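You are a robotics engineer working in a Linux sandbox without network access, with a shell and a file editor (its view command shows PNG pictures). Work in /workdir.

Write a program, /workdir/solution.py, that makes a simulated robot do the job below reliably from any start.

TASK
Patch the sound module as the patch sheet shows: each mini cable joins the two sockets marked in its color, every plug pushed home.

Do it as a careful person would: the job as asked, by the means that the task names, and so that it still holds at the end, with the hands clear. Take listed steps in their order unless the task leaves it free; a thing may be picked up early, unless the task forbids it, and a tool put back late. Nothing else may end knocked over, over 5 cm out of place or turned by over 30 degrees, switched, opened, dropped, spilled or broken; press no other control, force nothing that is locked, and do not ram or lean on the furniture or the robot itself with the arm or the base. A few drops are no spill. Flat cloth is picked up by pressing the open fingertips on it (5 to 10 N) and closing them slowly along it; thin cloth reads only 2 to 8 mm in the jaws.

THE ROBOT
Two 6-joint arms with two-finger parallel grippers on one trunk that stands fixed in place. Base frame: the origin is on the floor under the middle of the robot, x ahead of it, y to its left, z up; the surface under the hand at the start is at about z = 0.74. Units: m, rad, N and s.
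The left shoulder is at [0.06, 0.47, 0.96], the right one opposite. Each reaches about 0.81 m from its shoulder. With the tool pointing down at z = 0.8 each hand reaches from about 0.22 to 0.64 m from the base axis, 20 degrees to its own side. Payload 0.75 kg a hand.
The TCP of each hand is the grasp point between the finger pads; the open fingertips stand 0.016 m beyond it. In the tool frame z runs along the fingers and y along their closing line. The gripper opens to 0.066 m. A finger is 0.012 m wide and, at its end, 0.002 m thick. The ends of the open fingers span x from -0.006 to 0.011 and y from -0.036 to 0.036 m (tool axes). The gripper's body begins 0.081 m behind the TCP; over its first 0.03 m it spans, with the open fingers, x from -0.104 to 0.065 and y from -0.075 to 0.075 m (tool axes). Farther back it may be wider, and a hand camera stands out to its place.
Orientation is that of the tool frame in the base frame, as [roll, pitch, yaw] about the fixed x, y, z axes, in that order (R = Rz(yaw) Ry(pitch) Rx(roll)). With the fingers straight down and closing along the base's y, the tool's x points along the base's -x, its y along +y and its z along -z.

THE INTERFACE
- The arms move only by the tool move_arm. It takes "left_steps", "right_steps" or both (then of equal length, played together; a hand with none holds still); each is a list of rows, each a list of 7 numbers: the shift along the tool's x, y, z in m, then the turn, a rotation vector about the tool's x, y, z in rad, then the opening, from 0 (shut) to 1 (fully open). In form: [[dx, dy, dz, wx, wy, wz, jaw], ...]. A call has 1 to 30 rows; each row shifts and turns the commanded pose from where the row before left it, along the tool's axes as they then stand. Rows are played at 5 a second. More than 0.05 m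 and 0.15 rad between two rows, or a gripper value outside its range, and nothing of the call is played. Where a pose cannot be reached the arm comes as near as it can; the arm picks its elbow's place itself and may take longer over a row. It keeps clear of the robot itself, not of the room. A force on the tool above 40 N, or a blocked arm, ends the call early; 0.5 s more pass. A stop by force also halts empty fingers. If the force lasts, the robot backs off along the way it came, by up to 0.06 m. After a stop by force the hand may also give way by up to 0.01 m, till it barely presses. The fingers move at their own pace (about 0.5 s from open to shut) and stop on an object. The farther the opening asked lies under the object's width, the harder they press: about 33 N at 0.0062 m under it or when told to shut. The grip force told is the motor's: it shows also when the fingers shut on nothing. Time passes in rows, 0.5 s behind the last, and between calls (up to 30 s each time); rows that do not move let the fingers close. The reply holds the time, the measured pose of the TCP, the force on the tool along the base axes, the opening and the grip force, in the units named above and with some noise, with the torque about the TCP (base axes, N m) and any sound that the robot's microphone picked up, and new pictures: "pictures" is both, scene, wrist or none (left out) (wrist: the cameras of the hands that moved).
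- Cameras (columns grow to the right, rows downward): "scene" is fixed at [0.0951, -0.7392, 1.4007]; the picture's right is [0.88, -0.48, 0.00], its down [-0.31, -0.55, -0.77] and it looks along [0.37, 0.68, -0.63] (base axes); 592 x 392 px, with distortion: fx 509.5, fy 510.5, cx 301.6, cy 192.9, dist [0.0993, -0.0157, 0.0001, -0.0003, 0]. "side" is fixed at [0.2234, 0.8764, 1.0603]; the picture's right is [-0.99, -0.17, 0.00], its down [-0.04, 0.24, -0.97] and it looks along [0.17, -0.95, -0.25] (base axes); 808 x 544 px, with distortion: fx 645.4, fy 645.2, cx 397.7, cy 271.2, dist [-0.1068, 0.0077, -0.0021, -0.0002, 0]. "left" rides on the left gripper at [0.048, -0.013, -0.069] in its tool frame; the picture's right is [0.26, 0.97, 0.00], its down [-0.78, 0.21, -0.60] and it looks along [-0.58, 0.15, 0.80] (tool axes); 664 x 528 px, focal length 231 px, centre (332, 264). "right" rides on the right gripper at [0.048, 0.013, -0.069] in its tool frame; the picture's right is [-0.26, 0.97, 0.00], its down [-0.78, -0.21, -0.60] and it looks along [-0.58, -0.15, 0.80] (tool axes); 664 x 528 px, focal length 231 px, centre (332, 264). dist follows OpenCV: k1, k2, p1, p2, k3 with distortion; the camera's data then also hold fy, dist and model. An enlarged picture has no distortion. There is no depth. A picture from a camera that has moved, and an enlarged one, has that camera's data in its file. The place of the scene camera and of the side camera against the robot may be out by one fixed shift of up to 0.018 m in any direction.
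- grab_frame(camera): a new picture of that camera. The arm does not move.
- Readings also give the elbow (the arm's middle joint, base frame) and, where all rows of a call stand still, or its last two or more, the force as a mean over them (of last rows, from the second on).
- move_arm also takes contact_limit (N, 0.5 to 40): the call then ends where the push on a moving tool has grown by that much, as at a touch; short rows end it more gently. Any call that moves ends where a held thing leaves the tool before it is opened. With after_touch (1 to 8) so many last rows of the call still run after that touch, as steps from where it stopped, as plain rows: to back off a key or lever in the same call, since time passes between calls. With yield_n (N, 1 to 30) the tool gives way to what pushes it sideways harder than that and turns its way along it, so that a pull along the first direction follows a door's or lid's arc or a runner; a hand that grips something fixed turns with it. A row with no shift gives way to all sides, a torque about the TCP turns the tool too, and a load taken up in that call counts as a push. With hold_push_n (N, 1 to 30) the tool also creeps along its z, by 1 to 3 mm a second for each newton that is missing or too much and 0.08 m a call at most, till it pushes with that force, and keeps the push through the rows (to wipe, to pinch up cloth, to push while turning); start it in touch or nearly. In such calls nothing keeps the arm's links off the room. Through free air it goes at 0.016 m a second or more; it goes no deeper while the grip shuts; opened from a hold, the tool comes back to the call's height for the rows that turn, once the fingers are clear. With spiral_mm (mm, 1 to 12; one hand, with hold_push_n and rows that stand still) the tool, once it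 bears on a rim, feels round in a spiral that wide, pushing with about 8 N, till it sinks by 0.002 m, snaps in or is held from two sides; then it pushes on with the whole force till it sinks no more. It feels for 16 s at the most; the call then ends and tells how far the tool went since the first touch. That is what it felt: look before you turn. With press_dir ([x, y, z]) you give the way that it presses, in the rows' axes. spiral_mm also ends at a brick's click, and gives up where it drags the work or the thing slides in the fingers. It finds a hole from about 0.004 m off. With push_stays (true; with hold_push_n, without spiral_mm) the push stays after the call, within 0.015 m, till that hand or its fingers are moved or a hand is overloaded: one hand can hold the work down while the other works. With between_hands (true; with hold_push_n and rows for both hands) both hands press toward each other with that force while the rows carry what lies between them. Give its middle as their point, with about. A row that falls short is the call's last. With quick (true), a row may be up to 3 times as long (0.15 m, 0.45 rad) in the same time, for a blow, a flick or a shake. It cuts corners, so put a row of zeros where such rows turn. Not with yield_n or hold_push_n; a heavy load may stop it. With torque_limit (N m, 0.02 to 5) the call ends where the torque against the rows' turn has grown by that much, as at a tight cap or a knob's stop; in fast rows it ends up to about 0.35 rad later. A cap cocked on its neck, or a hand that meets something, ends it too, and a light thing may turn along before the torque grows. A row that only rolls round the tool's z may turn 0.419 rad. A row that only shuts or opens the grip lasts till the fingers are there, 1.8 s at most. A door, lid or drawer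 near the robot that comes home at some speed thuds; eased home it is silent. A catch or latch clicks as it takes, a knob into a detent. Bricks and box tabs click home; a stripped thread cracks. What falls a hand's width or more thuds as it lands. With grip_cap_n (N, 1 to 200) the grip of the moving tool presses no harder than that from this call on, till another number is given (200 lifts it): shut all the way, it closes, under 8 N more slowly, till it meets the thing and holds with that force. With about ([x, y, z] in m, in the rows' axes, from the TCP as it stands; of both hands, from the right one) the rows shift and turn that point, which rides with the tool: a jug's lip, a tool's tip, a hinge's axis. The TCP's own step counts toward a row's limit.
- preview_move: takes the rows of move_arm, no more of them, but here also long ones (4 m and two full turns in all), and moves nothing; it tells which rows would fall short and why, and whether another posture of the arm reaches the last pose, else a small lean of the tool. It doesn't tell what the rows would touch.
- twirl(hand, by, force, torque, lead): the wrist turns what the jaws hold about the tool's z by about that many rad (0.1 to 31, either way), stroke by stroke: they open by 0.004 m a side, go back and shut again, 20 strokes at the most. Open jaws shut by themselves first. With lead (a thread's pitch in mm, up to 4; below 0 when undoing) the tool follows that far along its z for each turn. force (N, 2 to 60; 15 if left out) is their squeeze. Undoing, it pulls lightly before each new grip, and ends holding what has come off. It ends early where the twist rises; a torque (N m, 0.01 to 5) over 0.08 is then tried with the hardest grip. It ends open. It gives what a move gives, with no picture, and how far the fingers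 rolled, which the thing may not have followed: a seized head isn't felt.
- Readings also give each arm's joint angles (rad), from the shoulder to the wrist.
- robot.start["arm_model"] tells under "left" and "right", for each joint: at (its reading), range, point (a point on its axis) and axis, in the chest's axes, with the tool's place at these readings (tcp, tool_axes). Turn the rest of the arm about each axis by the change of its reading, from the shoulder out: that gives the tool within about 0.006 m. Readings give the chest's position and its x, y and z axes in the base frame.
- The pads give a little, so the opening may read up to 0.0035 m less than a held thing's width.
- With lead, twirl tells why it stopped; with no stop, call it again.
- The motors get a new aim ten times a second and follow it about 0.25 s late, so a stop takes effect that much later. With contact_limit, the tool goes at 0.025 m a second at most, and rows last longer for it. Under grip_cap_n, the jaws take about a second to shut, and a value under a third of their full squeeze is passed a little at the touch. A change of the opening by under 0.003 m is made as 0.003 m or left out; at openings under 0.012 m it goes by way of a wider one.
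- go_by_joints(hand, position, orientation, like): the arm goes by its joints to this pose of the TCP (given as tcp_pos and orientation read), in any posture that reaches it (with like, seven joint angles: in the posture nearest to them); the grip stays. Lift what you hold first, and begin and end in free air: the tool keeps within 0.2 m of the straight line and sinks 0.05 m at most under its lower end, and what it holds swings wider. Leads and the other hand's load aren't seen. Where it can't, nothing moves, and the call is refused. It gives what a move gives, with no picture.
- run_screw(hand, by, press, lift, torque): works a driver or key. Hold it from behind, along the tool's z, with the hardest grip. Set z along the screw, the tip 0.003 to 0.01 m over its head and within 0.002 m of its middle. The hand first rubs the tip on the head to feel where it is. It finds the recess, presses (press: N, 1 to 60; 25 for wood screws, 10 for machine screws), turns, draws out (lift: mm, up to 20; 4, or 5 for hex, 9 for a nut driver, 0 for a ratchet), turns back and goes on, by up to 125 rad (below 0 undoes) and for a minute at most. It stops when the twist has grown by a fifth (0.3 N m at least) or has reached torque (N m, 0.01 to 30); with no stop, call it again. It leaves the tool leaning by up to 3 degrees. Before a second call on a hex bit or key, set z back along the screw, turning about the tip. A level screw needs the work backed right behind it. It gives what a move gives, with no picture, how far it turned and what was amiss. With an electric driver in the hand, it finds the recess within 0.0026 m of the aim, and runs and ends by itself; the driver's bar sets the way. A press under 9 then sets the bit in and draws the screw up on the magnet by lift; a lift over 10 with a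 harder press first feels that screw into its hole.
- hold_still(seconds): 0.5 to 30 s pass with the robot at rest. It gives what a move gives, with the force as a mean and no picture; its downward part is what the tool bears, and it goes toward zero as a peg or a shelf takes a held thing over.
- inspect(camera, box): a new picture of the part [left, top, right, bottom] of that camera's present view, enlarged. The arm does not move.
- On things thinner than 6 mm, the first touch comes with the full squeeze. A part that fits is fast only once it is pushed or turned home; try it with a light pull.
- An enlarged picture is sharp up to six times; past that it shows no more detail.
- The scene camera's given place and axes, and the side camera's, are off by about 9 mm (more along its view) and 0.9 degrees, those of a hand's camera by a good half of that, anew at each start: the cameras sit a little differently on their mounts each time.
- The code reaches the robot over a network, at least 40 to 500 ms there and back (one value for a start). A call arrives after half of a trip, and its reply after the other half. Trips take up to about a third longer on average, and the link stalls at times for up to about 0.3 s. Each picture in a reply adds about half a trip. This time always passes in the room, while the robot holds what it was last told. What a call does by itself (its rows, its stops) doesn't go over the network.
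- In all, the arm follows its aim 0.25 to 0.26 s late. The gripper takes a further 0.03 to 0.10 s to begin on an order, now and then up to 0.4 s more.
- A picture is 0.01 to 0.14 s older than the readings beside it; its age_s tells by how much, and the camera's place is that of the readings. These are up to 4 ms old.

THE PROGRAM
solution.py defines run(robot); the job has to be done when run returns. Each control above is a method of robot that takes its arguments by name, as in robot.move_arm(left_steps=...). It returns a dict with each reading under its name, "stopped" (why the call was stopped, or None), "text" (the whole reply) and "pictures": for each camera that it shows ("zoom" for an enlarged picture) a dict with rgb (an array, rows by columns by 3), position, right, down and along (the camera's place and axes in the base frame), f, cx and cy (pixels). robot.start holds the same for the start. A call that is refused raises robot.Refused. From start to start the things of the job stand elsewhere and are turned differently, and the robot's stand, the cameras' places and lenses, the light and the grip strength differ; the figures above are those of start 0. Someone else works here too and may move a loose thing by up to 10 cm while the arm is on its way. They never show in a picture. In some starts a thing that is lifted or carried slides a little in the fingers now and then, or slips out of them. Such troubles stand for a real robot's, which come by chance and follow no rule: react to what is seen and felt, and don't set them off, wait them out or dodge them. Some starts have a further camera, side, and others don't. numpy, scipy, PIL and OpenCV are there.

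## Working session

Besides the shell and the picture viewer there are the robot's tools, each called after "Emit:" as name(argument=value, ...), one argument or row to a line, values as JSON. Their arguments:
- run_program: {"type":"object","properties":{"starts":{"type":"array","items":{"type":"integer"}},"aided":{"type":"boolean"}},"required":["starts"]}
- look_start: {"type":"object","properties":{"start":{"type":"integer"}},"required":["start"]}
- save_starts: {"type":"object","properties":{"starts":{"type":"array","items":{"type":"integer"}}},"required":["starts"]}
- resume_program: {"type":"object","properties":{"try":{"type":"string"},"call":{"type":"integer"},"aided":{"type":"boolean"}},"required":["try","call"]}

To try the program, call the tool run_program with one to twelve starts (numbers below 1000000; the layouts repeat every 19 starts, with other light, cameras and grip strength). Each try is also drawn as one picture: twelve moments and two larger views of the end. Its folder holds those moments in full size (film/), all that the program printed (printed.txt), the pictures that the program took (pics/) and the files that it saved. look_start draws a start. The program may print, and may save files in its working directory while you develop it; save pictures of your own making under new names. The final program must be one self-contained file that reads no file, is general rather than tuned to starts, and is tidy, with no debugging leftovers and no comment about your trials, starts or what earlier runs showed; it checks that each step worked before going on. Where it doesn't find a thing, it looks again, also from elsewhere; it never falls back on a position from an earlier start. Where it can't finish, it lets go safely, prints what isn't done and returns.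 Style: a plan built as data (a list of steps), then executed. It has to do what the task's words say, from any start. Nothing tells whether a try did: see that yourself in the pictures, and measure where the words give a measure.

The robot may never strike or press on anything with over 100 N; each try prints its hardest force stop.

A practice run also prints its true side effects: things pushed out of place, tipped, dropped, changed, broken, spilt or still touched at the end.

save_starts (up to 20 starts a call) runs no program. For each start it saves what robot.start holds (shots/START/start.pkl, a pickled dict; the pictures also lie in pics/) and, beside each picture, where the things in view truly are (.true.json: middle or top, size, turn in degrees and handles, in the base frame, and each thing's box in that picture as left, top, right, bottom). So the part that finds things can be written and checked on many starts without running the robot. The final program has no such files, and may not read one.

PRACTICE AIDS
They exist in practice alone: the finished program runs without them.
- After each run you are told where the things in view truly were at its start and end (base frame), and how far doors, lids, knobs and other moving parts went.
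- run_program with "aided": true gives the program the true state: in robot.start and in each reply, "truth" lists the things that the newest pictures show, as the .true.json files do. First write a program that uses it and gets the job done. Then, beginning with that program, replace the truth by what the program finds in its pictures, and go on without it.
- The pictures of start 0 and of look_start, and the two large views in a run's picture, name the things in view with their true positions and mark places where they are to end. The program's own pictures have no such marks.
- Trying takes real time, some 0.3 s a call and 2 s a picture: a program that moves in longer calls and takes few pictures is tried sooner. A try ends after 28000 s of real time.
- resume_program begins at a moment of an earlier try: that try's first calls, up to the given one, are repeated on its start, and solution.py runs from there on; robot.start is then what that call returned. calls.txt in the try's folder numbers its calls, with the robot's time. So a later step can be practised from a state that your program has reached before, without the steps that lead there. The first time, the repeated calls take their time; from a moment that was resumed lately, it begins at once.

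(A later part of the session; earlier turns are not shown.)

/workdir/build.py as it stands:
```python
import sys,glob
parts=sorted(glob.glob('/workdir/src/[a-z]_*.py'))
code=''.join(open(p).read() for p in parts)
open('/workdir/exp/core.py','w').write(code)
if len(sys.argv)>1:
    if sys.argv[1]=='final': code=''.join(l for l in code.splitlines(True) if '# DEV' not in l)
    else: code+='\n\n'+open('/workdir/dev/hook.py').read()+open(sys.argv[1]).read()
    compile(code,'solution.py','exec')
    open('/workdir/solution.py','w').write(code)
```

```bash
cd /workdir && sed -n 1,240p src/j_socket.py
```

```text
# ---------------------------------------------------------------- plugging in

End = collections.namedtuple("End", "arm socket hold cost")
# The pin's tip hovers over the panel; depths at which it is in the mouth, surely inside, at the spring, and home.
HOVER, IN_MOUTH, INSIDE, AT_SPRING, HOME = 0.009, 0.0008, 0.004, 0.008, 0.0137
OVERLOOK = shift((-0.055, 0, 0.08))
PUSHING_SHOULDER = 1.08  # a shoulder that is lowered farther has too little travel left for a push
# How far beyond the hole to aim, try after try: a picture tells distances least well.
AIMS = np.array([-0.3, -0.3, -1.5, 0.9, -0.3, -2.7, 2.1]) / 1000
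# Once the tip has landed, row by row: the further depth that is asked, and a wiggle of the hand's roll.
WIGGLE = np.transpose([np.linspace(0, 0.004, 9), 0.05 * np.sin(np.arange(9) * np.pi / 2)])
# Points of the room that a plug's barrel will take up over its socket, and how many of them make a cable that is in the way.
BARREL_ROOM = np.array([(x, y, z) for x in range(-6, 7) for y in range(-6, 7) for z in range(2, 15) if np.hypot(x, y) < 6.2]) / 1000
IN_THE_WAY = 100


def stations(seats):
    """Where a hand passes that plugs in: at its seat, over it, and on its way back."""
    return np.array([seats, OVERLOOK @ seats, retracted(seats, 0.03), shift(0.07 * Z) @ retracted(seats, 0.03)])


def bareness(picture, panel, socket):
    """How much of the place of a socket's plug is in plain view and shows neither a plug nor a cable."""
    barrel = carry(panel, PANEL.dot(socket) + BARREL_ROOM / 2 + 0.008 * Z)
    pixels = picture.pixel(carry(inverse(picture.pose), barrel))
    return np.mean(picture.shows(pixels) & picture.clear(pixels) & ~covered(picture, barrel, COLOURS))


class Patching:
    """Puts a cable's pins into their sockets and pushes them home, while the other hand minds the other end."""

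    def __init__(self, rig, handling):
        self.rig, self.handling, self.survey, self.world, self.arms = rig, handling, handling.survey, rig.world, rig.arms
        self.order = ()
        self.looked_over = None  # the sockets that were full when the patch was last looked over
        self.panel_seen = {}  # for each arm, the panel's pose as its camera last saw it
        self.pushes = collections.Counter()  # for each arm and socket, how often that arm has set about pushing the plug home
        self.doubtful = set()  # the sockets whose plugs were not seen at the last look

    # ---- which hand, which socket

    def seats(self, arm, socket, held, standing=None):
        """Tool poses that have a held plug home in a socket, and their costs; other plugs are standing in some sockets."""
        headings = np.arange(-110, 111, 5) * DEG
        poses = upright(held, self.world.socket(socket), PIN, headings)
        joints, margins = arm.solve(stations(poses))
        standing = set(self.world.entered if standing is None else standing) - {socket}
        gaps = self.world.gaps(arm, joints, 0.02, self.world.boxes(standing)).min(0)
        # A push is commanded well below the seat, and the robot refuses commands near its own body.
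        gaps = np.c_[gaps, self.world.gaps(arm, arm.solve(shift(-0.06 * Z) @ poses)[0], 0.02, BODY)]
        sights = np.linspace((poses @ arm.mount)[:, :2, 3], self.world.socket(socket)[:2], 20)
        hidden = sum((1 - length(sights - self.world.socket(other)[:2]).min(0) / 0.018).clip(0) for other in standing)
        return poses, (2 * crowding(gaps, 0.025).sum(1) + 3 * cramp((margins.min(0) + 0.05) / 1.75) + 4 * hidden
                       + 25 * (joints[0, :, 1] - PUSHING_SHOULDER).clip(0) + 0.5 * (headings - joints[0, :, 0]) ** 2 + 0.3 * headings ** 2)

    def end(self, arm, socket, standing=None):
        """A cable's end for one hand and one socket, with the best hold and that hold's cost."""
        return min((End(arm, socket, hold, self.seats(arm, socket, hold.plug(), standing)[1].min()) for hold in INSERTS),
                   key=lambda end: end.cost + 6 * end.hold.angle)

    def share_out(self, sockets, standing=None):
        """A cable's two ends: the left socket goes to the left hand."""
        return [self.end(arm, socket, standing) for arm, socket in zip(self.arms, sorted(sockets, key=lambda socket: socket[::-1]))]

    def open_ends(self, colour):
        """The ends of a cable that are not yet home. A last one stays with the hand that holds it, or goes to the handier one."""
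        ends = [end for end in self.share_out(self.world.wiring[colour]) if end.socket not in self.world.seated]
        if len(ends) != 1:
            return ends
        holders = [arm for arm in self.rig.holders() if arm.grip.colour == colour]
        return [min((self.end(arm, ends[0].socket) for arm in holders or self.arms),
                    key=lambda end: end.cost + 3 * self.pushes[end.arm, end.socket])]

    def choose_order(self):
        """Sort the cables from left to right and from the back, unless another order leaves the hands much more room."""
        wiring = self.world.wiring
        plain = sorted(wiring, key=lambda colour: max((column, -row) for row, column in wiring[colour]))

        @functools.cache
        def cost(colour, earlier):
            ends = self.share_out(wiring[colour], [socket for other in earlier for socket in wiring[other]])
            return sum(end.cost ** 2 for end in ends) + 4 * (colour != plain[len(earlier)])

        self.order = min(itertools.permutations(plain),
                         key=lambda order: sum(cost(colour, frozenset(order[:k])) for k, colour in enumerate(order)))
        print('   order', self.order)  # DEV

    def ready(self, end):
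        """Whether a hand holds its plug so that it can put it into its socket; less will do once the other plug is home."""
        arm, grip = end.arm, end.arm.grip
        if not grip:
            return False
        leeway = LEEWAY if self.world.seated.intersection(self.world.wiring[grip.colour]) else 1
        cost = self.seats(arm, end.socket, grip.plug @ shift((PIN - AT_SPRING) * Z))[1].min()
        return grip.misfit(arm.side) < leeway and cost < leeway * (end.cost + 8)

    def take_ends(self, colour):
        """Pass the held cable between the hands till both are ready."""
        for _ in range(4):
            if all(map(self.ready, self.open_ends(colour))):
                self.handling.spread()
                for arm in self.arms:
                    self.handling.see_grip(arm)
            unready = [end for end in self.open_ends(colour) if not self.ready(end)]
            if not unready:
                return
            end = min(unready, key=lambda end: (bool(end.arm.grip), end.arm.pose[2, 3]))
            self.handling.take_hanging(end.arm, end.hold)
        raise Trouble("the plugs sit badly in the hands")

    def pick_last(self, colour):
        """Pick up the loose plug of a cable whose other plug is home."""
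        (end,) = self.open_ends(colour)
        self.handling.pick(colour, lambda arm: min(self.end(arm, end.socket).cost, 8))
        if not self.ready(*self.open_ends(colour)):
            raise Trouble(f"the last {colour} plug sits badly in the hand")

    # ---- over the socket

    def seat_costs(self, end, standing=None):
        """Poses in which an end is nearly home as its hand holds it, or is to hold it, and their costs."""
        arm, (poses, costs) = end.arm, self.seats(end.arm, end.socket, end.hold.plug(), standing)
        if not arm.grip:
            return poses, costs
        held = arm.grip.plug @ shift(max(0, PIN + 0.002 - clearance(arm.grip.plug, arm.side)) * Z)
        poses, held_costs = self.seats(arm, end.socket, held, standing)
        return poses, held_costs + (0 if arm.grip.firm(arm.side) else costs.clip(0, 20) / 2)

    def leaning(self, arm, socket, offsets, costs, further):
        """Joints that hold a plug at an offset from a socket, leaning away from the robot, so that the slack falls there."""
        which, headings, leans = combinations(np.arange(len(offsets)), np.arange(-90, 91, 15) * DEG, np.array([35, 25, 15, 0]) * DEG)
        turns = rotation(arm.side * level(offsets[which]) * leans[:, None])
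        poses = frame(turns, self.world.socket(socket) + offsets[which]) @ upright(arm.grip.plug, np.zeros(3), PLUG_MIDDLE, headings)
        costs = costs[which] - 3 * leans + (headings + arm.side * 40 * DEG) ** 2
        return self.rig.cheapest(arm, poses, costs, "its place over the module", further=further)

    def waiting(self, arm, end, postures):
        """Joints that keep the cable's other end beside a hand that passes through these postures to plug its end in."""
        bearings, rises = combinations(np.arange(60, 121, 15) * DEG, np.array([0.1, 0.125, 0.15]))
        offsets = about(Z, arm.side * bearings)[..., 0] * np.sqrt((CABLE_REACH - 0.015) ** 2 - rises[:, None] ** 2) + np.outer(rises + 0.02, Z)
        return self.leaning(arm, end.socket, offsets, abs(bearings - 85 * DEG) + 10 * rises,
                            lambda joints: 8 * crowding(gap_between((arm, end.arm), (joints, postures[:, None])).min(0), 0.06))

    def hover(self, end, sibling):
        """Bring a hand over its socket and find the panel; sibling is the socket for the cable's other end."""
        arm, other = end.arm, self.rig.other(end.arm)
        poses, costs = self.seat_costs(end)
        if costs.min() == np.inf:
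            raise Trouble(f"the {arm.name} hand cannot reach its socket")
        postures = arm.solve(stations(poses[(costs + self.rig.whim * self.rig.chance.normal(size=len(costs))).argmin()]))[0]
        print('   hover', costs.min().round(2), postures[0].round(2))  # DEV
        arm.jaw = 0 if arm.grip else NARROW / FULL_OPENING
        goals = {arm: postures[1], other: self.waiting(other, end, postures) if other.grip else other.home}
        if arm.grip and sibling in self.world.seated:
            offset = self.world.socket(end.socket) - self.world.socket(sibling) + 0.095 * Z
            over = self.leaning(arm, sibling, offset[None], np.zeros(1), lambda joints: abs(joints - postures[1]).max(1))
            self.rig.route({arm: over, other: goals.pop(other)})
        self.rig.route(goals)
        self.see_panel(arm, end.socket)

    def see_panel(self, arm, socket):
        """Find the panel afresh in a wide picture, if need be from farther back; notices when the module has been moved."""
        for spread in (0.05, 0.15):
            picture = self.rig.look(arm, self.world.socket(socket) + 0.02 * Z, 0.3 + spread)
            seen = self.survey.find_panel(picture, spread)
            if seen is not None:
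                self.panel_seen[arm] = picture.pose @ seen
                print('   panel', ((self.panel_seen[arm] - self.world.panel)[:3, 3] * 1e3).round(1), PANEL.last[1], round(PANEL.last[2], 2))  # DEV
                if length(carry(self.panel_seen[arm], PANEL.dot(socket)) - self.world.socket(socket)) < 0.04:
                    return
                self.world.place_panel([levelled(picture.pose, seen)])
                raise Trouble("the module has moved")
            print('   panel not seen')  # DEV
            self.rig.withdraw(arm, 0.05)
        raise Trouble("the panel was not seen")

    def at_socket(self, arm, socket):
        """The tool's pose relative to a socket, as the panel was last seen."""
        return inverse(self.panel_seen[arm] @ shift(PANEL.dot(socket))) @ arm.pose

    def see_socket(self, arm, socket, held):
        """A close picture of a socket and of a plug that is held so; the panel is found in it afresh."""
        dot, expected = PANEL.dot(socket), carry(self.panel_seen[arm], PANEL.dot(socket))
        for size, spread in ((0.14, 0.015), (0.3, 0.02)):
            picture = self.rig.look(arm, (expected + carry(arm.pose, on_axis(held, 0.005))) / 2, size)
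            seen = PANEL.find(picture, inverse(picture.pose) @ self.panel_seen[arm], spread)
            if seen is not None and length(carry(picture.pose @ seen, dot) - expected) < PANEL.pitch.min() / 2:
                self.panel_seen[arm] = picture.pose @ seen
                return picture
            print('   lost', seen is not None and (carry(picture.pose @ seen, dot) - expected).round(3), PANEL.last[1:])  # DEV
        raise Trouble("the panel was lost from sight")

    def pin(self, arm, socket):
        """The held plug's frame relative to its socket, as both were last seen."""
        return self.at_socket(arm, socket) @ arm.grip.plug

    def see_pin(self, arm, socket):
        """Measure the socket and the grip anew while the pin's tip is in the open; gives the picture."""
        picture = self.see_socket(arm, socket, arm.grip.plug)
        if not fit_grip(arm, picture):
            fit_grip(arm, self.handling.look_at_grip(arm))
        p = self.pin(arm, socket); print('   pin', (p[:3, 3] * 1e3).round(1), np.degrees(p[:2, 2]).round(1), PANEL.last[1], round(PANEL.last[2], 2), arm.force, len(arm.grip.ranges))  # DEV
        return picture

    def see_standing(self, arm, socket, colour, held, expected):
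        """How deep the plug that should stand in a socket is in it, by the line of sight to its rim.

        It is 0 if the socket shows no plug, and as expected if cables hide the plug's outline.
        """
        picture = self.see_socket(arm, socket, held)
        camera = self.at_socket(arm, socket) @ arm.mount
        ranges = np.array([0.002 * X, 0.002 * Y, 0.008 * Z, 0.15 * X, 0.15 * Y]) @ camera[:3, :3]
        plug, merit = fit_plug(picture, picture.likeness(colour), inverse(camera) @ plug_frame(np.zeros(3), -Z, AT_SPRING), ranges, False)
        plug, eye = camera @ plug, camera[:3, 3]
        sight = near_rim(plug, eye) - eye
        depth = PIN - eye[2] - sight[2] * (length(eye[:2]) - BARREL_RADIUS) / length(sight[:2])
        print('   standing', round(merit, 2), (plug[:3, 3] * 1e3).round(1), np.degrees(plug[:2, 2]).round(1), 'rim', round(depth * 1e3, 1), 'held', ((self.at_socket(arm, socket) @ held)[:3, 3] * 1e3).round(1), arm.force)  # DEV
        if merit > 0.65 and length(on_axis(plug, PIN)[:2]) < 0.006 and length(plug[:2, 2]) < 20 * DEG:
            return depth
        print('   unsure', bareness(picture, self.panel_seen[arm], socket).round(2), expected)  # DEV
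        return expected if bareness(picture, self.panel_seen[arm], socket) < 0.6 else 0

    def bring(self, arm, socket, held, height):
        """Move the hand so that a plug which is held so stands square, with its tip at a height over the socket."""
        plug, way = arm.pose @ held, height * Z - (self.at_socket(arm, socket) @ held)[:3, 3]
        turn = frame(aligning(plug[:3, 2], -self.panel_seen[arm][:3, 2]), plug[:3, 3] + self.world.panel[:3, :3] @ way)
        self.rig.straight(arm, turn @ shift(-plug[:3, 3]) @ arm.pose, pace=0.4)
        self.panel_seen[arm] = shift((self.world.panel - self.panel_seen[arm])[:3, :3] @ way) @ self.panel_seen[arm]

    def line_up(self, arm, socket):
        """By sight, bring the pin's tip a little over the socket with the plug square to the panel.

        Gives those points of the barrel's room at which the first two pictures show one and the same cable.
        """
        colours, crossings = sorted(set(self.world.entered.values())), []
        for height in (0.03, HOVER, HOVER, HOVER):
            self.bring(arm, socket, arm.grip.plug, height)
            picture, room = self.see_pin(arm, socket), carry(self.panel_seen[arm], PANEL.dot(socket) + BARREL_ROOM)
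```

```bash
cd /workdir && sed -n 240,460p src/j_socket.py; cat src/k_job.py src/l_run.py
```

```text
            picture, room = self.see_pin(arm, socket), carry(self.panel_seen[arm], PANEL.dot(socket) + BARREL_ROOM)
            crossings.append(np.reshape([covered(picture, room, [colour]) for colour in colours], (-1, len(room))) > 0)
            if arm.grip.misfit(arm.side) > LEEWAY:
                self.handling.see_grip(arm)
            if arm.grip.misfit(arm.side) > LEEWAY:
                raise Trouble(f"the {arm.grip.colour} plug has shifted in the {arm.name} hand")
            pin = self.pin(arm, socket)
            if len(crossings) > 1 and length(pin[:3, 3] - HOVER * Z) < 0.005 and length(pin[:2, 2]) < 2.5 * DEG:
                break
        print('   crossing', (crossings[0] & crossings[1]).any(0).sum())  # DEV
        return BARREL_ROOM[(crossings[0] & crossings[1]).any(0)]

    def clear_mouth(self, arm, socket):
        """Line up over the socket. A loop of cable that would get pinched under the plug is swept aside with the pin."""
        for height in (0.004, 0.0025):
            crossing = self.line_up(arm, socket)
            if len(crossing) < IN_THE_WAY / (6 if any(self.pushes[hand, socket] for hand in self.arms) else 1):
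                return
            # The points fill a plane of sight; the cable is pushed square to that, on the side where it meets the panel.
            normal = np.linalg.eigh(np.cov(crossing.T))[1][:, 0]
            way = level(normal) * np.copysign(1, normal @ (crossing.mean(0) - 0.002 * Z))
            print('   sweep', (crossing.mean(0) * 1e3).round(1), way.round(2), level((self.at_socket(arm, socket) @ arm.mount)[:3, 3]).round(2))  # DEV
            tips = np.outer((-0.008, -0.008, 0.008, 0.025, 0.025, 0.025), way) + np.outer((HOVER, height, height, height, height, 0.02), Z)
            poses = shift((tips - self.pin(arm, socket)[:3, 3]) @ self.world.panel[:3, :3].T) @ arm.pose
            self.rig.press(arm, np.repeat(poses, 2, 0), np.zeros(2 * len(poses)))
            self.see_pin(arm, socket)
        self.line_up(arm, socket)

    # ---- into the socket

    def steering(self, arm):
        """Joint turns that move the pin's tip.

        First for a metre along each of the panel's axes, by the shoulder and the wrist; then for a metre down by
        the shoulder alone, and how far that takes the tip aside. The other joints rest, and so add no play.
        """
        tip, rear = ((arm.slopes(point) @ self.world.panel[:3, :3]).T for point in on_axis(arm.grip.plug, np.array([0, 0.003])))
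        down = SHOULDER / -tip[2, 1]
        return np.linalg.pinv(np.vstack([tip * (SHOULDER + WRIST), (rear - tip) * WRIST]))[:, :3], down, tip @ down + Z

    def peck(self, arm, socket, aim, further):
        """Aim the tip with the wrist, land it with the shoulder alone, further down than seems needed, and wiggle it in."""
        for left in range(6, -1, -1):
            way = aim - self.pin(arm, socket)[:3, 3]
            steer, down, drift = self.steering(arm)
            turns = steer @ way
            height, miss = min(-way[2], turns[1] / down[1]), length((way + drift * way[2])[:2])
            print('      aim', ((way + drift * way[2])[:2] * 1e3).round(1), round(height * 1e3, 1), (turns * 1e3).round(1), arm.looseness[1].round(2))  # DEV
            if not left or (miss < 0.0008 and height > 0.0035):
                break
            if height > 0.0035:
                self.rig.nudge(arm, np.outer((0.5, 1), turns * WRIST))
            else:  # up, and a little down again to take up the shoulder's play
                self.rig.nudge(arm, np.outer(height - HOVER - np.array([0.002, 0.002, 0]), down))
            self.see_pin(arm, socket)
        landing = down * (further - way[2])
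        self.rig.nudge(arm, np.vstack([0.6 * landing, landing + WIGGLE @ (steer @ -Z, np.eye(6)[5])]), free=False)

    def drive(self, arm, socket, depth, force):
        """Push the pin toward a depth in its socket, with the fingers centred over that."""
        pin = self.pin(arm, socket)
        way = np.r_[-0.7 * on_axis(pin, 0.03)[:2].clip(-0.004, 0.004), min(0, -depth - pin[2, 3])]
        poses = shift(np.outer((0.4, 0.8, 1, 1, 1, 1, 1), self.world.panel[:3, :3] @ way)) @ arm.pose
        self.rig.press(arm, poses, force * np.array([0.25, 0.6, 1, 1, 1, 0.5, 0]))
        print('   drive', force, self.rig.snapped, (way * 1e3).round(1), arm.force)  # DEV

    def enter(self, end):
        """Get the pin into its socket, as far as it goes freely. Once it is hidden, the grip that was seen before counts."""
        arm, socket, grip = end.arm, end.socket, end.arm.grip
        error, further, grip.landed, self.rig.snapped = np.zeros(3), 0.0015, False, False
        self.clear_mouth(arm, socket)
        for beyond in AIMS:
            sight = self.at_socket(arm, socket)[:3, :3] @ (grip.plug - arm.mount)[:3, 3]
            print('    try', beyond * 1e3, (error * 1e3).round(1), round(further * 1e3, 1))  # DEV
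            self.peck(arm, socket, beyond * level(sight) + error, further)
            grip.landed = True
            depth, pin = self.see_standing(arm, socket, grip.colour, grip.plug, INSIDE), self.pin(arm, socket)
            if pin[2, 3] > -IN_MOUTH:
                # The tip rests on the panel, so its seen height shows how far its distance is misjudged; or it fell short.
                error = 0.7 * min(pin[2, 3], IN_MOUTH) * sight / sight[2]
                further = np.clip(further + pin[2, 3] - IN_MOUTH, 0.0015, 0.0075)
            elif length(pin[:2, 3]) < 0.0035 and (pin[2, 3] > -1.1 * INSIDE or length(on_axis(pin, 0.03)[:2]) > 0.0015):
                self.drive(arm, socket, AT_SPRING, 5)
                depth, pin = self.see_standing(arm, socket, grip.colour, grip.plug, INSIDE), self.pin(arm, socket)
            if self.rig.snapped or (pin[2, 3] < -INSIDE and length(pin[:2, 3]) < 0.0045 and depth > INSIDE / 2):
                self.world.entered[socket], grip.socket = grip.colour, socket
                self.world.panel[:2, 3] += (carry(arm.pose, grip.plug[:3, 3]) - self.world.socket(socket))[:2] / 2
                return
            if length(pin[:2, 2]) > 5 * DEG or length(pin[:2, 3]) > 0.009 or pin[2, 3] < -INSIDE / 2:
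                self.rig.straight(arm, shift(0.012 * Z) @ arm.pose, pace=0.3)
                self.line_up(arm, socket)
        grip.failures += 1
        grip.forget_sightings()
        raise Trouble(f"the {grip.colour} plug did not find its socket")

    def take_standing(self, end):
        """Grip a plug that stands in its socket; tells how deep it is. One that is missed twice running has fallen out."""
        arm, socket, held = end.arm, end.socket, end.hold.plug()
        colour, short = self.world.entered[socket], shift(0.022 * Z) @ held
        self.bring(arm, socket, short, -AT_SPRING)
        depth = self.see_standing(arm, socket, colour, short, AT_SPRING)
        if depth <= 0:
            if socket in self.doubtful:
                self.world.forget(socket)
            self.doubtful ^= {socket}
            raise Trouble(f"the {colour} plug is not seen in its socket")
        self.doubtful.discard(socket)
        for _ in range(4):
            self.bring(arm, socket, held, -depth)
            self.see_socket(arm, socket, held)
            plug = inverse(self.at_socket(arm, socket)) @ plug_frame(np.zeros(3), -Z, depth)
            print('   regrip', ((on_axis(plug, 0.03) - on_axis(held, 0.03)) * 1e3).round(1))  # DEV
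            if length(on_axis(plug, 0.03) - on_axis(held, 0.03)) < 0.0025:
                break
        self.handling.shut(arm, colour, end.hold)
        arm.grip.plug, arm.grip.socket = plug, socket
        return depth

    def held_depth(self, arm, least=INSIDE / 2):
        """How deep the held plug is in its socket. With less than the least it is lifted out, if it comes freely."""
        grip, socket, low = arm.grip, arm.grip.socket, arm.pose[2, 3]
        depth = self.see_standing(arm, socket, grip.colour, grip.plug, min(-self.pin(arm, socket)[2, 3], HOME - 0.002))
        if depth >= least:
            return depth
        self.rig.straight(arm, shift(0.018 * Z) @ arm.pose, pace=0.3)
        print('   lifted', round((arm.pose[2, 3] - low) * 1e3, 1))  # DEV
        if arm.pose[2, 3] < low + 0.007:
            self.rig.set_jaw(arm, 0)
            return AT_SPRING
        grip.socket = None
        self.world.forget(socket)
        raise Trouble(f"the {grip.colour} plug is not in its socket")

    def leave_standing(self, arm):
        """Let go of an entered plug, once it is deep enough to stand by itself."""
        depth = -self.pin(arm, arm.grip.socket)[2, 3]
        for force, least in ((5, 0), (9, 0.85 * INSIDE)):
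            if depth < 1.5 * INSIDE:
                self.drive(arm, arm.grip.socket, AT_SPRING, force)
                depth = self.held_depth(arm, least)
        self.handling.let_go(arm)

    def pull_out(self, arm):
        """Tug the held plug straight up till it is out, and relax after each tug."""
        for force in (24, 24, 27, 27):
            poses = shift(np.outer(np.linspace(0.002, 0.008, 6), Z)) @ arm.pose
            self.rig.press(arm, poses, -force * np.array([0.3, 0.6, 0.8, 1, 1, 1]))
            self.rig.set_jaw(arm, 0)
            print('   pulled', arm.force)  # DEV
            self.held_depth(arm, 1.5 * INSIDE)
        self.handling.let_go(arm)

    def snaps_in(self, end):
        """Push the entered plug harder and harder, gripping it anew between the pushes; tells whether it is home.

        It is so once it is heard to snap in, or is seen fully down both in the grip and standing free.
        """
        arm, depth = end.arm, 0
        for force in (30, 34, 37, None):
            if not arm.grip and min(depth, self.take_standing(end)) > HOME:
                return True
            if force and not self.rig.snapped:
                self.drive(arm, end.socket, PIN, force)
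            if self.rig.snapped or not force:
                return self.rig.snapped
            depth = self.held_depth(arm)
            if depth > 1.5 * INSIDE:
                self.handling.let_go(arm)

    def press_down(self, arm, socket):
        """A plug snaps in a little before it is fully down: push on till both its rim and the hand show that it is."""
        for force in (34, 37):
            depth = self.see_standing(arm, socket, arm.grip.colour, arm.grip.plug, PIN)
            if -self.pin(arm, socket)[2, 3] > PIN + (0.0003 if depth > HOME else 0.0035):
                return
            self.drive(arm, socket, PIN + 0.001, force)
        self.see_standing(arm, socket, arm.grip.colour, arm.grip.plug, PIN)  # DEV

    def push_home(self, end):
        """Push the entered plug home and let go of it. One that keeps jamming has a cable under it, and is pulled out."""
        arm, socket = end.arm, end.socket
        colour = self.world.entered[socket]
        self.pushes[arm, socket] += 1
        if arm.grip and not arm.grip.firm(arm.side):
            self.leave_standing(arm)
        if not self.snaps_in(end):
            self.pull_out(arm)
            raise Trouble(f"the {colour} plug is jammed")
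        self.world.seated.add(socket)
        self.rig.snapped = False
        self.press_down(arm, socket)
        self.handling.let_go(arm)
        self.rig.withdraw(arm, 0.03)
        self.rig.straight(arm, shift(0.07 * Z) @ arm.pose)

    def plug_in(self, colour):
        """Plug in one more end of a cable: one that is under way, or else the more awkward one."""
        sockets = self.world.wiring[colour]

        def urgency(end):
            misfit = end.arm.grip.misfit(end.arm.side) if end.arm.grip else 0
            return end.socket in self.world.entered, self.seat_costs(end, [*self.world.entered, *sockets])[1].min() + 4 * misfit

        end = max(self.open_ends(colour), key=urgency)
        if not (end.arm.grip and end.arm.grip.socket):
            self.hover(end, sockets[1 - sockets.index(end.socket)])
        if end.socket not in self.world.entered:
            self.enter(end)
        self.push_home(end)

    def look_over(self):
        """Look at the patch with both hands: a socket that both see bare has lost its plug again."""
        bare = set(self.world.seated)
        for picture, seen in self.survey.overviews(0.05):
            print('   over', seen is not None and [float(bareness(picture, picture.pose @ seen, s).round(2)) for s in sorted(self.world.seated)], PANEL.last[1:])  # DEV
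            bare = {socket for socket in bare if seen is not None and bareness(picture, picture.pose @ seen, socket) > 0.9}
        for socket in bare:
            self.world.forget(socket)
        self.looked_over = set(self.world.seated)


# -------------------------------------------------------------------- the job

Step = collections.namedtuple("Step", "subject action arguments", defaults=[()])
PATIENCE, TIME_LIMIT = 15, 2000


class Job:
    """Builds the plan from the present state of things, and anew after every trouble."""

    def __init__(self, robot):
        self.world = World()
        self.rig = Rig(robot, self.world)
        self.arms = self.rig.arms
        self.survey = Survey(self.rig)
        self.handling = Handling(self.rig, self.survey)
        self.patching = Patching(self.rig, self.handling)
        self.troubles = collections.Counter()
        self.mishaps = Trouble, robot.Refused, ValueError, cv2.error  # the last two come of fits that degenerate

    def cable_steps(self, colour):
        """The steps that are left for one cable."""
        handling, patching = self.handling, self.patching
        ends = patching.open_ends(colour)
        loose = [end for end in ends if end.socket not in self.world.entered]
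        held = any(arm.grip.colour == colour for arm in self.rig.holders())
        steps = [Step(colour, patching.plug_in, [colour])] * (len(ends) - len(loose))
        if len(loose) == 2:
            if not held:
                steps += [Step(colour, handling.pick_up, [colour])]
            if not (held and all(map(patching.ready, loose))):
                steps += [Step(colour, patching.take_ends, [colour])]
        elif loose and not (held and patching.ready(*loose)):
            steps += [Step(colour, handling.put_down)] * held + [Step(colour, patching.pick_last, [colour])]
        return steps + [Step(colour, patching.plug_in, [colour])] * len(loose)

    def plan(self):
        """The steps that are left; what has given too much trouble is left out."""
        if not self.patching.order:
            steps = [Step("survey", action) for action in
                     (self.survey.find_module, self.survey.read_sheet, self.survey.find_cables, self.patching.choose_order)]
        else:
            steps = [step for colour in self.patching.order for step in self.cable_steps(colour)]
            steps += [Step("check", self.patching.look_over)] * (self.patching.looked_over != self.world.seated)
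        return [step for step in steps if self.troubles[step.subject] < PATIENCE and self.rig.time < TIME_LIMIT]

    def recover(self, subject, trouble):
        """Get the hands clear of whatever went wrong, and see what they still hold; now and then, begin the cable anew."""
        if isinstance(trouble, HeldUp) and [arm.grip.socket for arm in self.rig.holders()] == [None, None]:
            # The cable between the hands has caught on one of them.
            self.handling.let_go(min(self.arms, key=lambda arm: arm.pose[2, 3]))
        for arm in self.arms:
            low = arm.pose[2, 3] < PANEL_Z + 0.07
            if arm.grip and arm.grip.socket in self.world.seated:
                arm.grip = None
            if arm.grip and not arm.grip.socket:
                if low:
                    self.rig.straight(arm, shift(0.04 * Z) @ arm.pose, pace=0.35)
                self.rig.set_jaw(arm, 0, grip_cap_n=200)
                self.handling.see_grip(arm)
            elif not arm.grip and (low or arm.jaw == 0 or self.rig.other(arm).grip):
                self.rig.set_jaw(arm, np.clip(NARROW, arm.opening, arm.opening + 0.013), grip_cap_n=200)
                self.rig.withdraw(arm, 0.06)
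        count = self.troubles[subject]
        if count >= PATIENCE or (count % 4 == 0 and subject not in self.world.entered.values()):
            self.handling.put_down()
        if self.patching.order and not self.rig.holders():
            self.survey.check_module()

    def perform(self, steps):
        """Carry steps out till one goes wrong."""
        for step in steps:
            self.rig.whim = 0.3 * min(self.troubles[step.subject], 4)
            try:
                step.action(*step.arguments)
            except self.mishaps as trouble:
                print(f"{step.subject}: {trouble}")
                isinstance(trouble, Trouble) or tb()  # DEV
                self.troubles[step.subject] += 1
                for _ in range(3):
                    with contextlib.suppress(*self.mishaps):
                        return self.recover(step.subject, trouble)
                return

    def finish(self):
        """Let go of everything, park the hands and tell what is not done."""
        self.perform([Step("parking", self.handling.put_down)])
        for arm in self.arms:
            arm.grip, arm.jaw = None, 1.0
        self.perform([Step("parking", self.rig.route, ({arm: arm.home for arm in self.arms},))])
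        if not self.world.wiring:
            print("Not done: the module and its patch sheet could not be made out.")
        for colour, sockets in self.world.wiring.items():
            if not all(socket in self.world.seated for socket in sockets):
                print(f"Not done: the {colour} cable is not patched.")


def run(robot):
    job = Job(robot)
    while plan := job.plan():
        job.perform(plan)
    job.finish()
```

```bash
cd /workdir && rm -rf src_037 && cp -r src src_037 && python3 build.py dev/d1.py && tail -8 solution.py && df -h /workdir | tail -1
```

```text
def tb(): print(''.join(traceback.format_exception(sys.exc_info()[1], limit=-4))[-1200:])
def run(robot):
    job = fresh(robot)
    try:
        while (plan := job.plan()) and job.troubles.total() < 20:
            job.perform(plan)
        job.finish()
    except Exception: tb()
/dev/vda        252G  4.8G   77G   6% /
```

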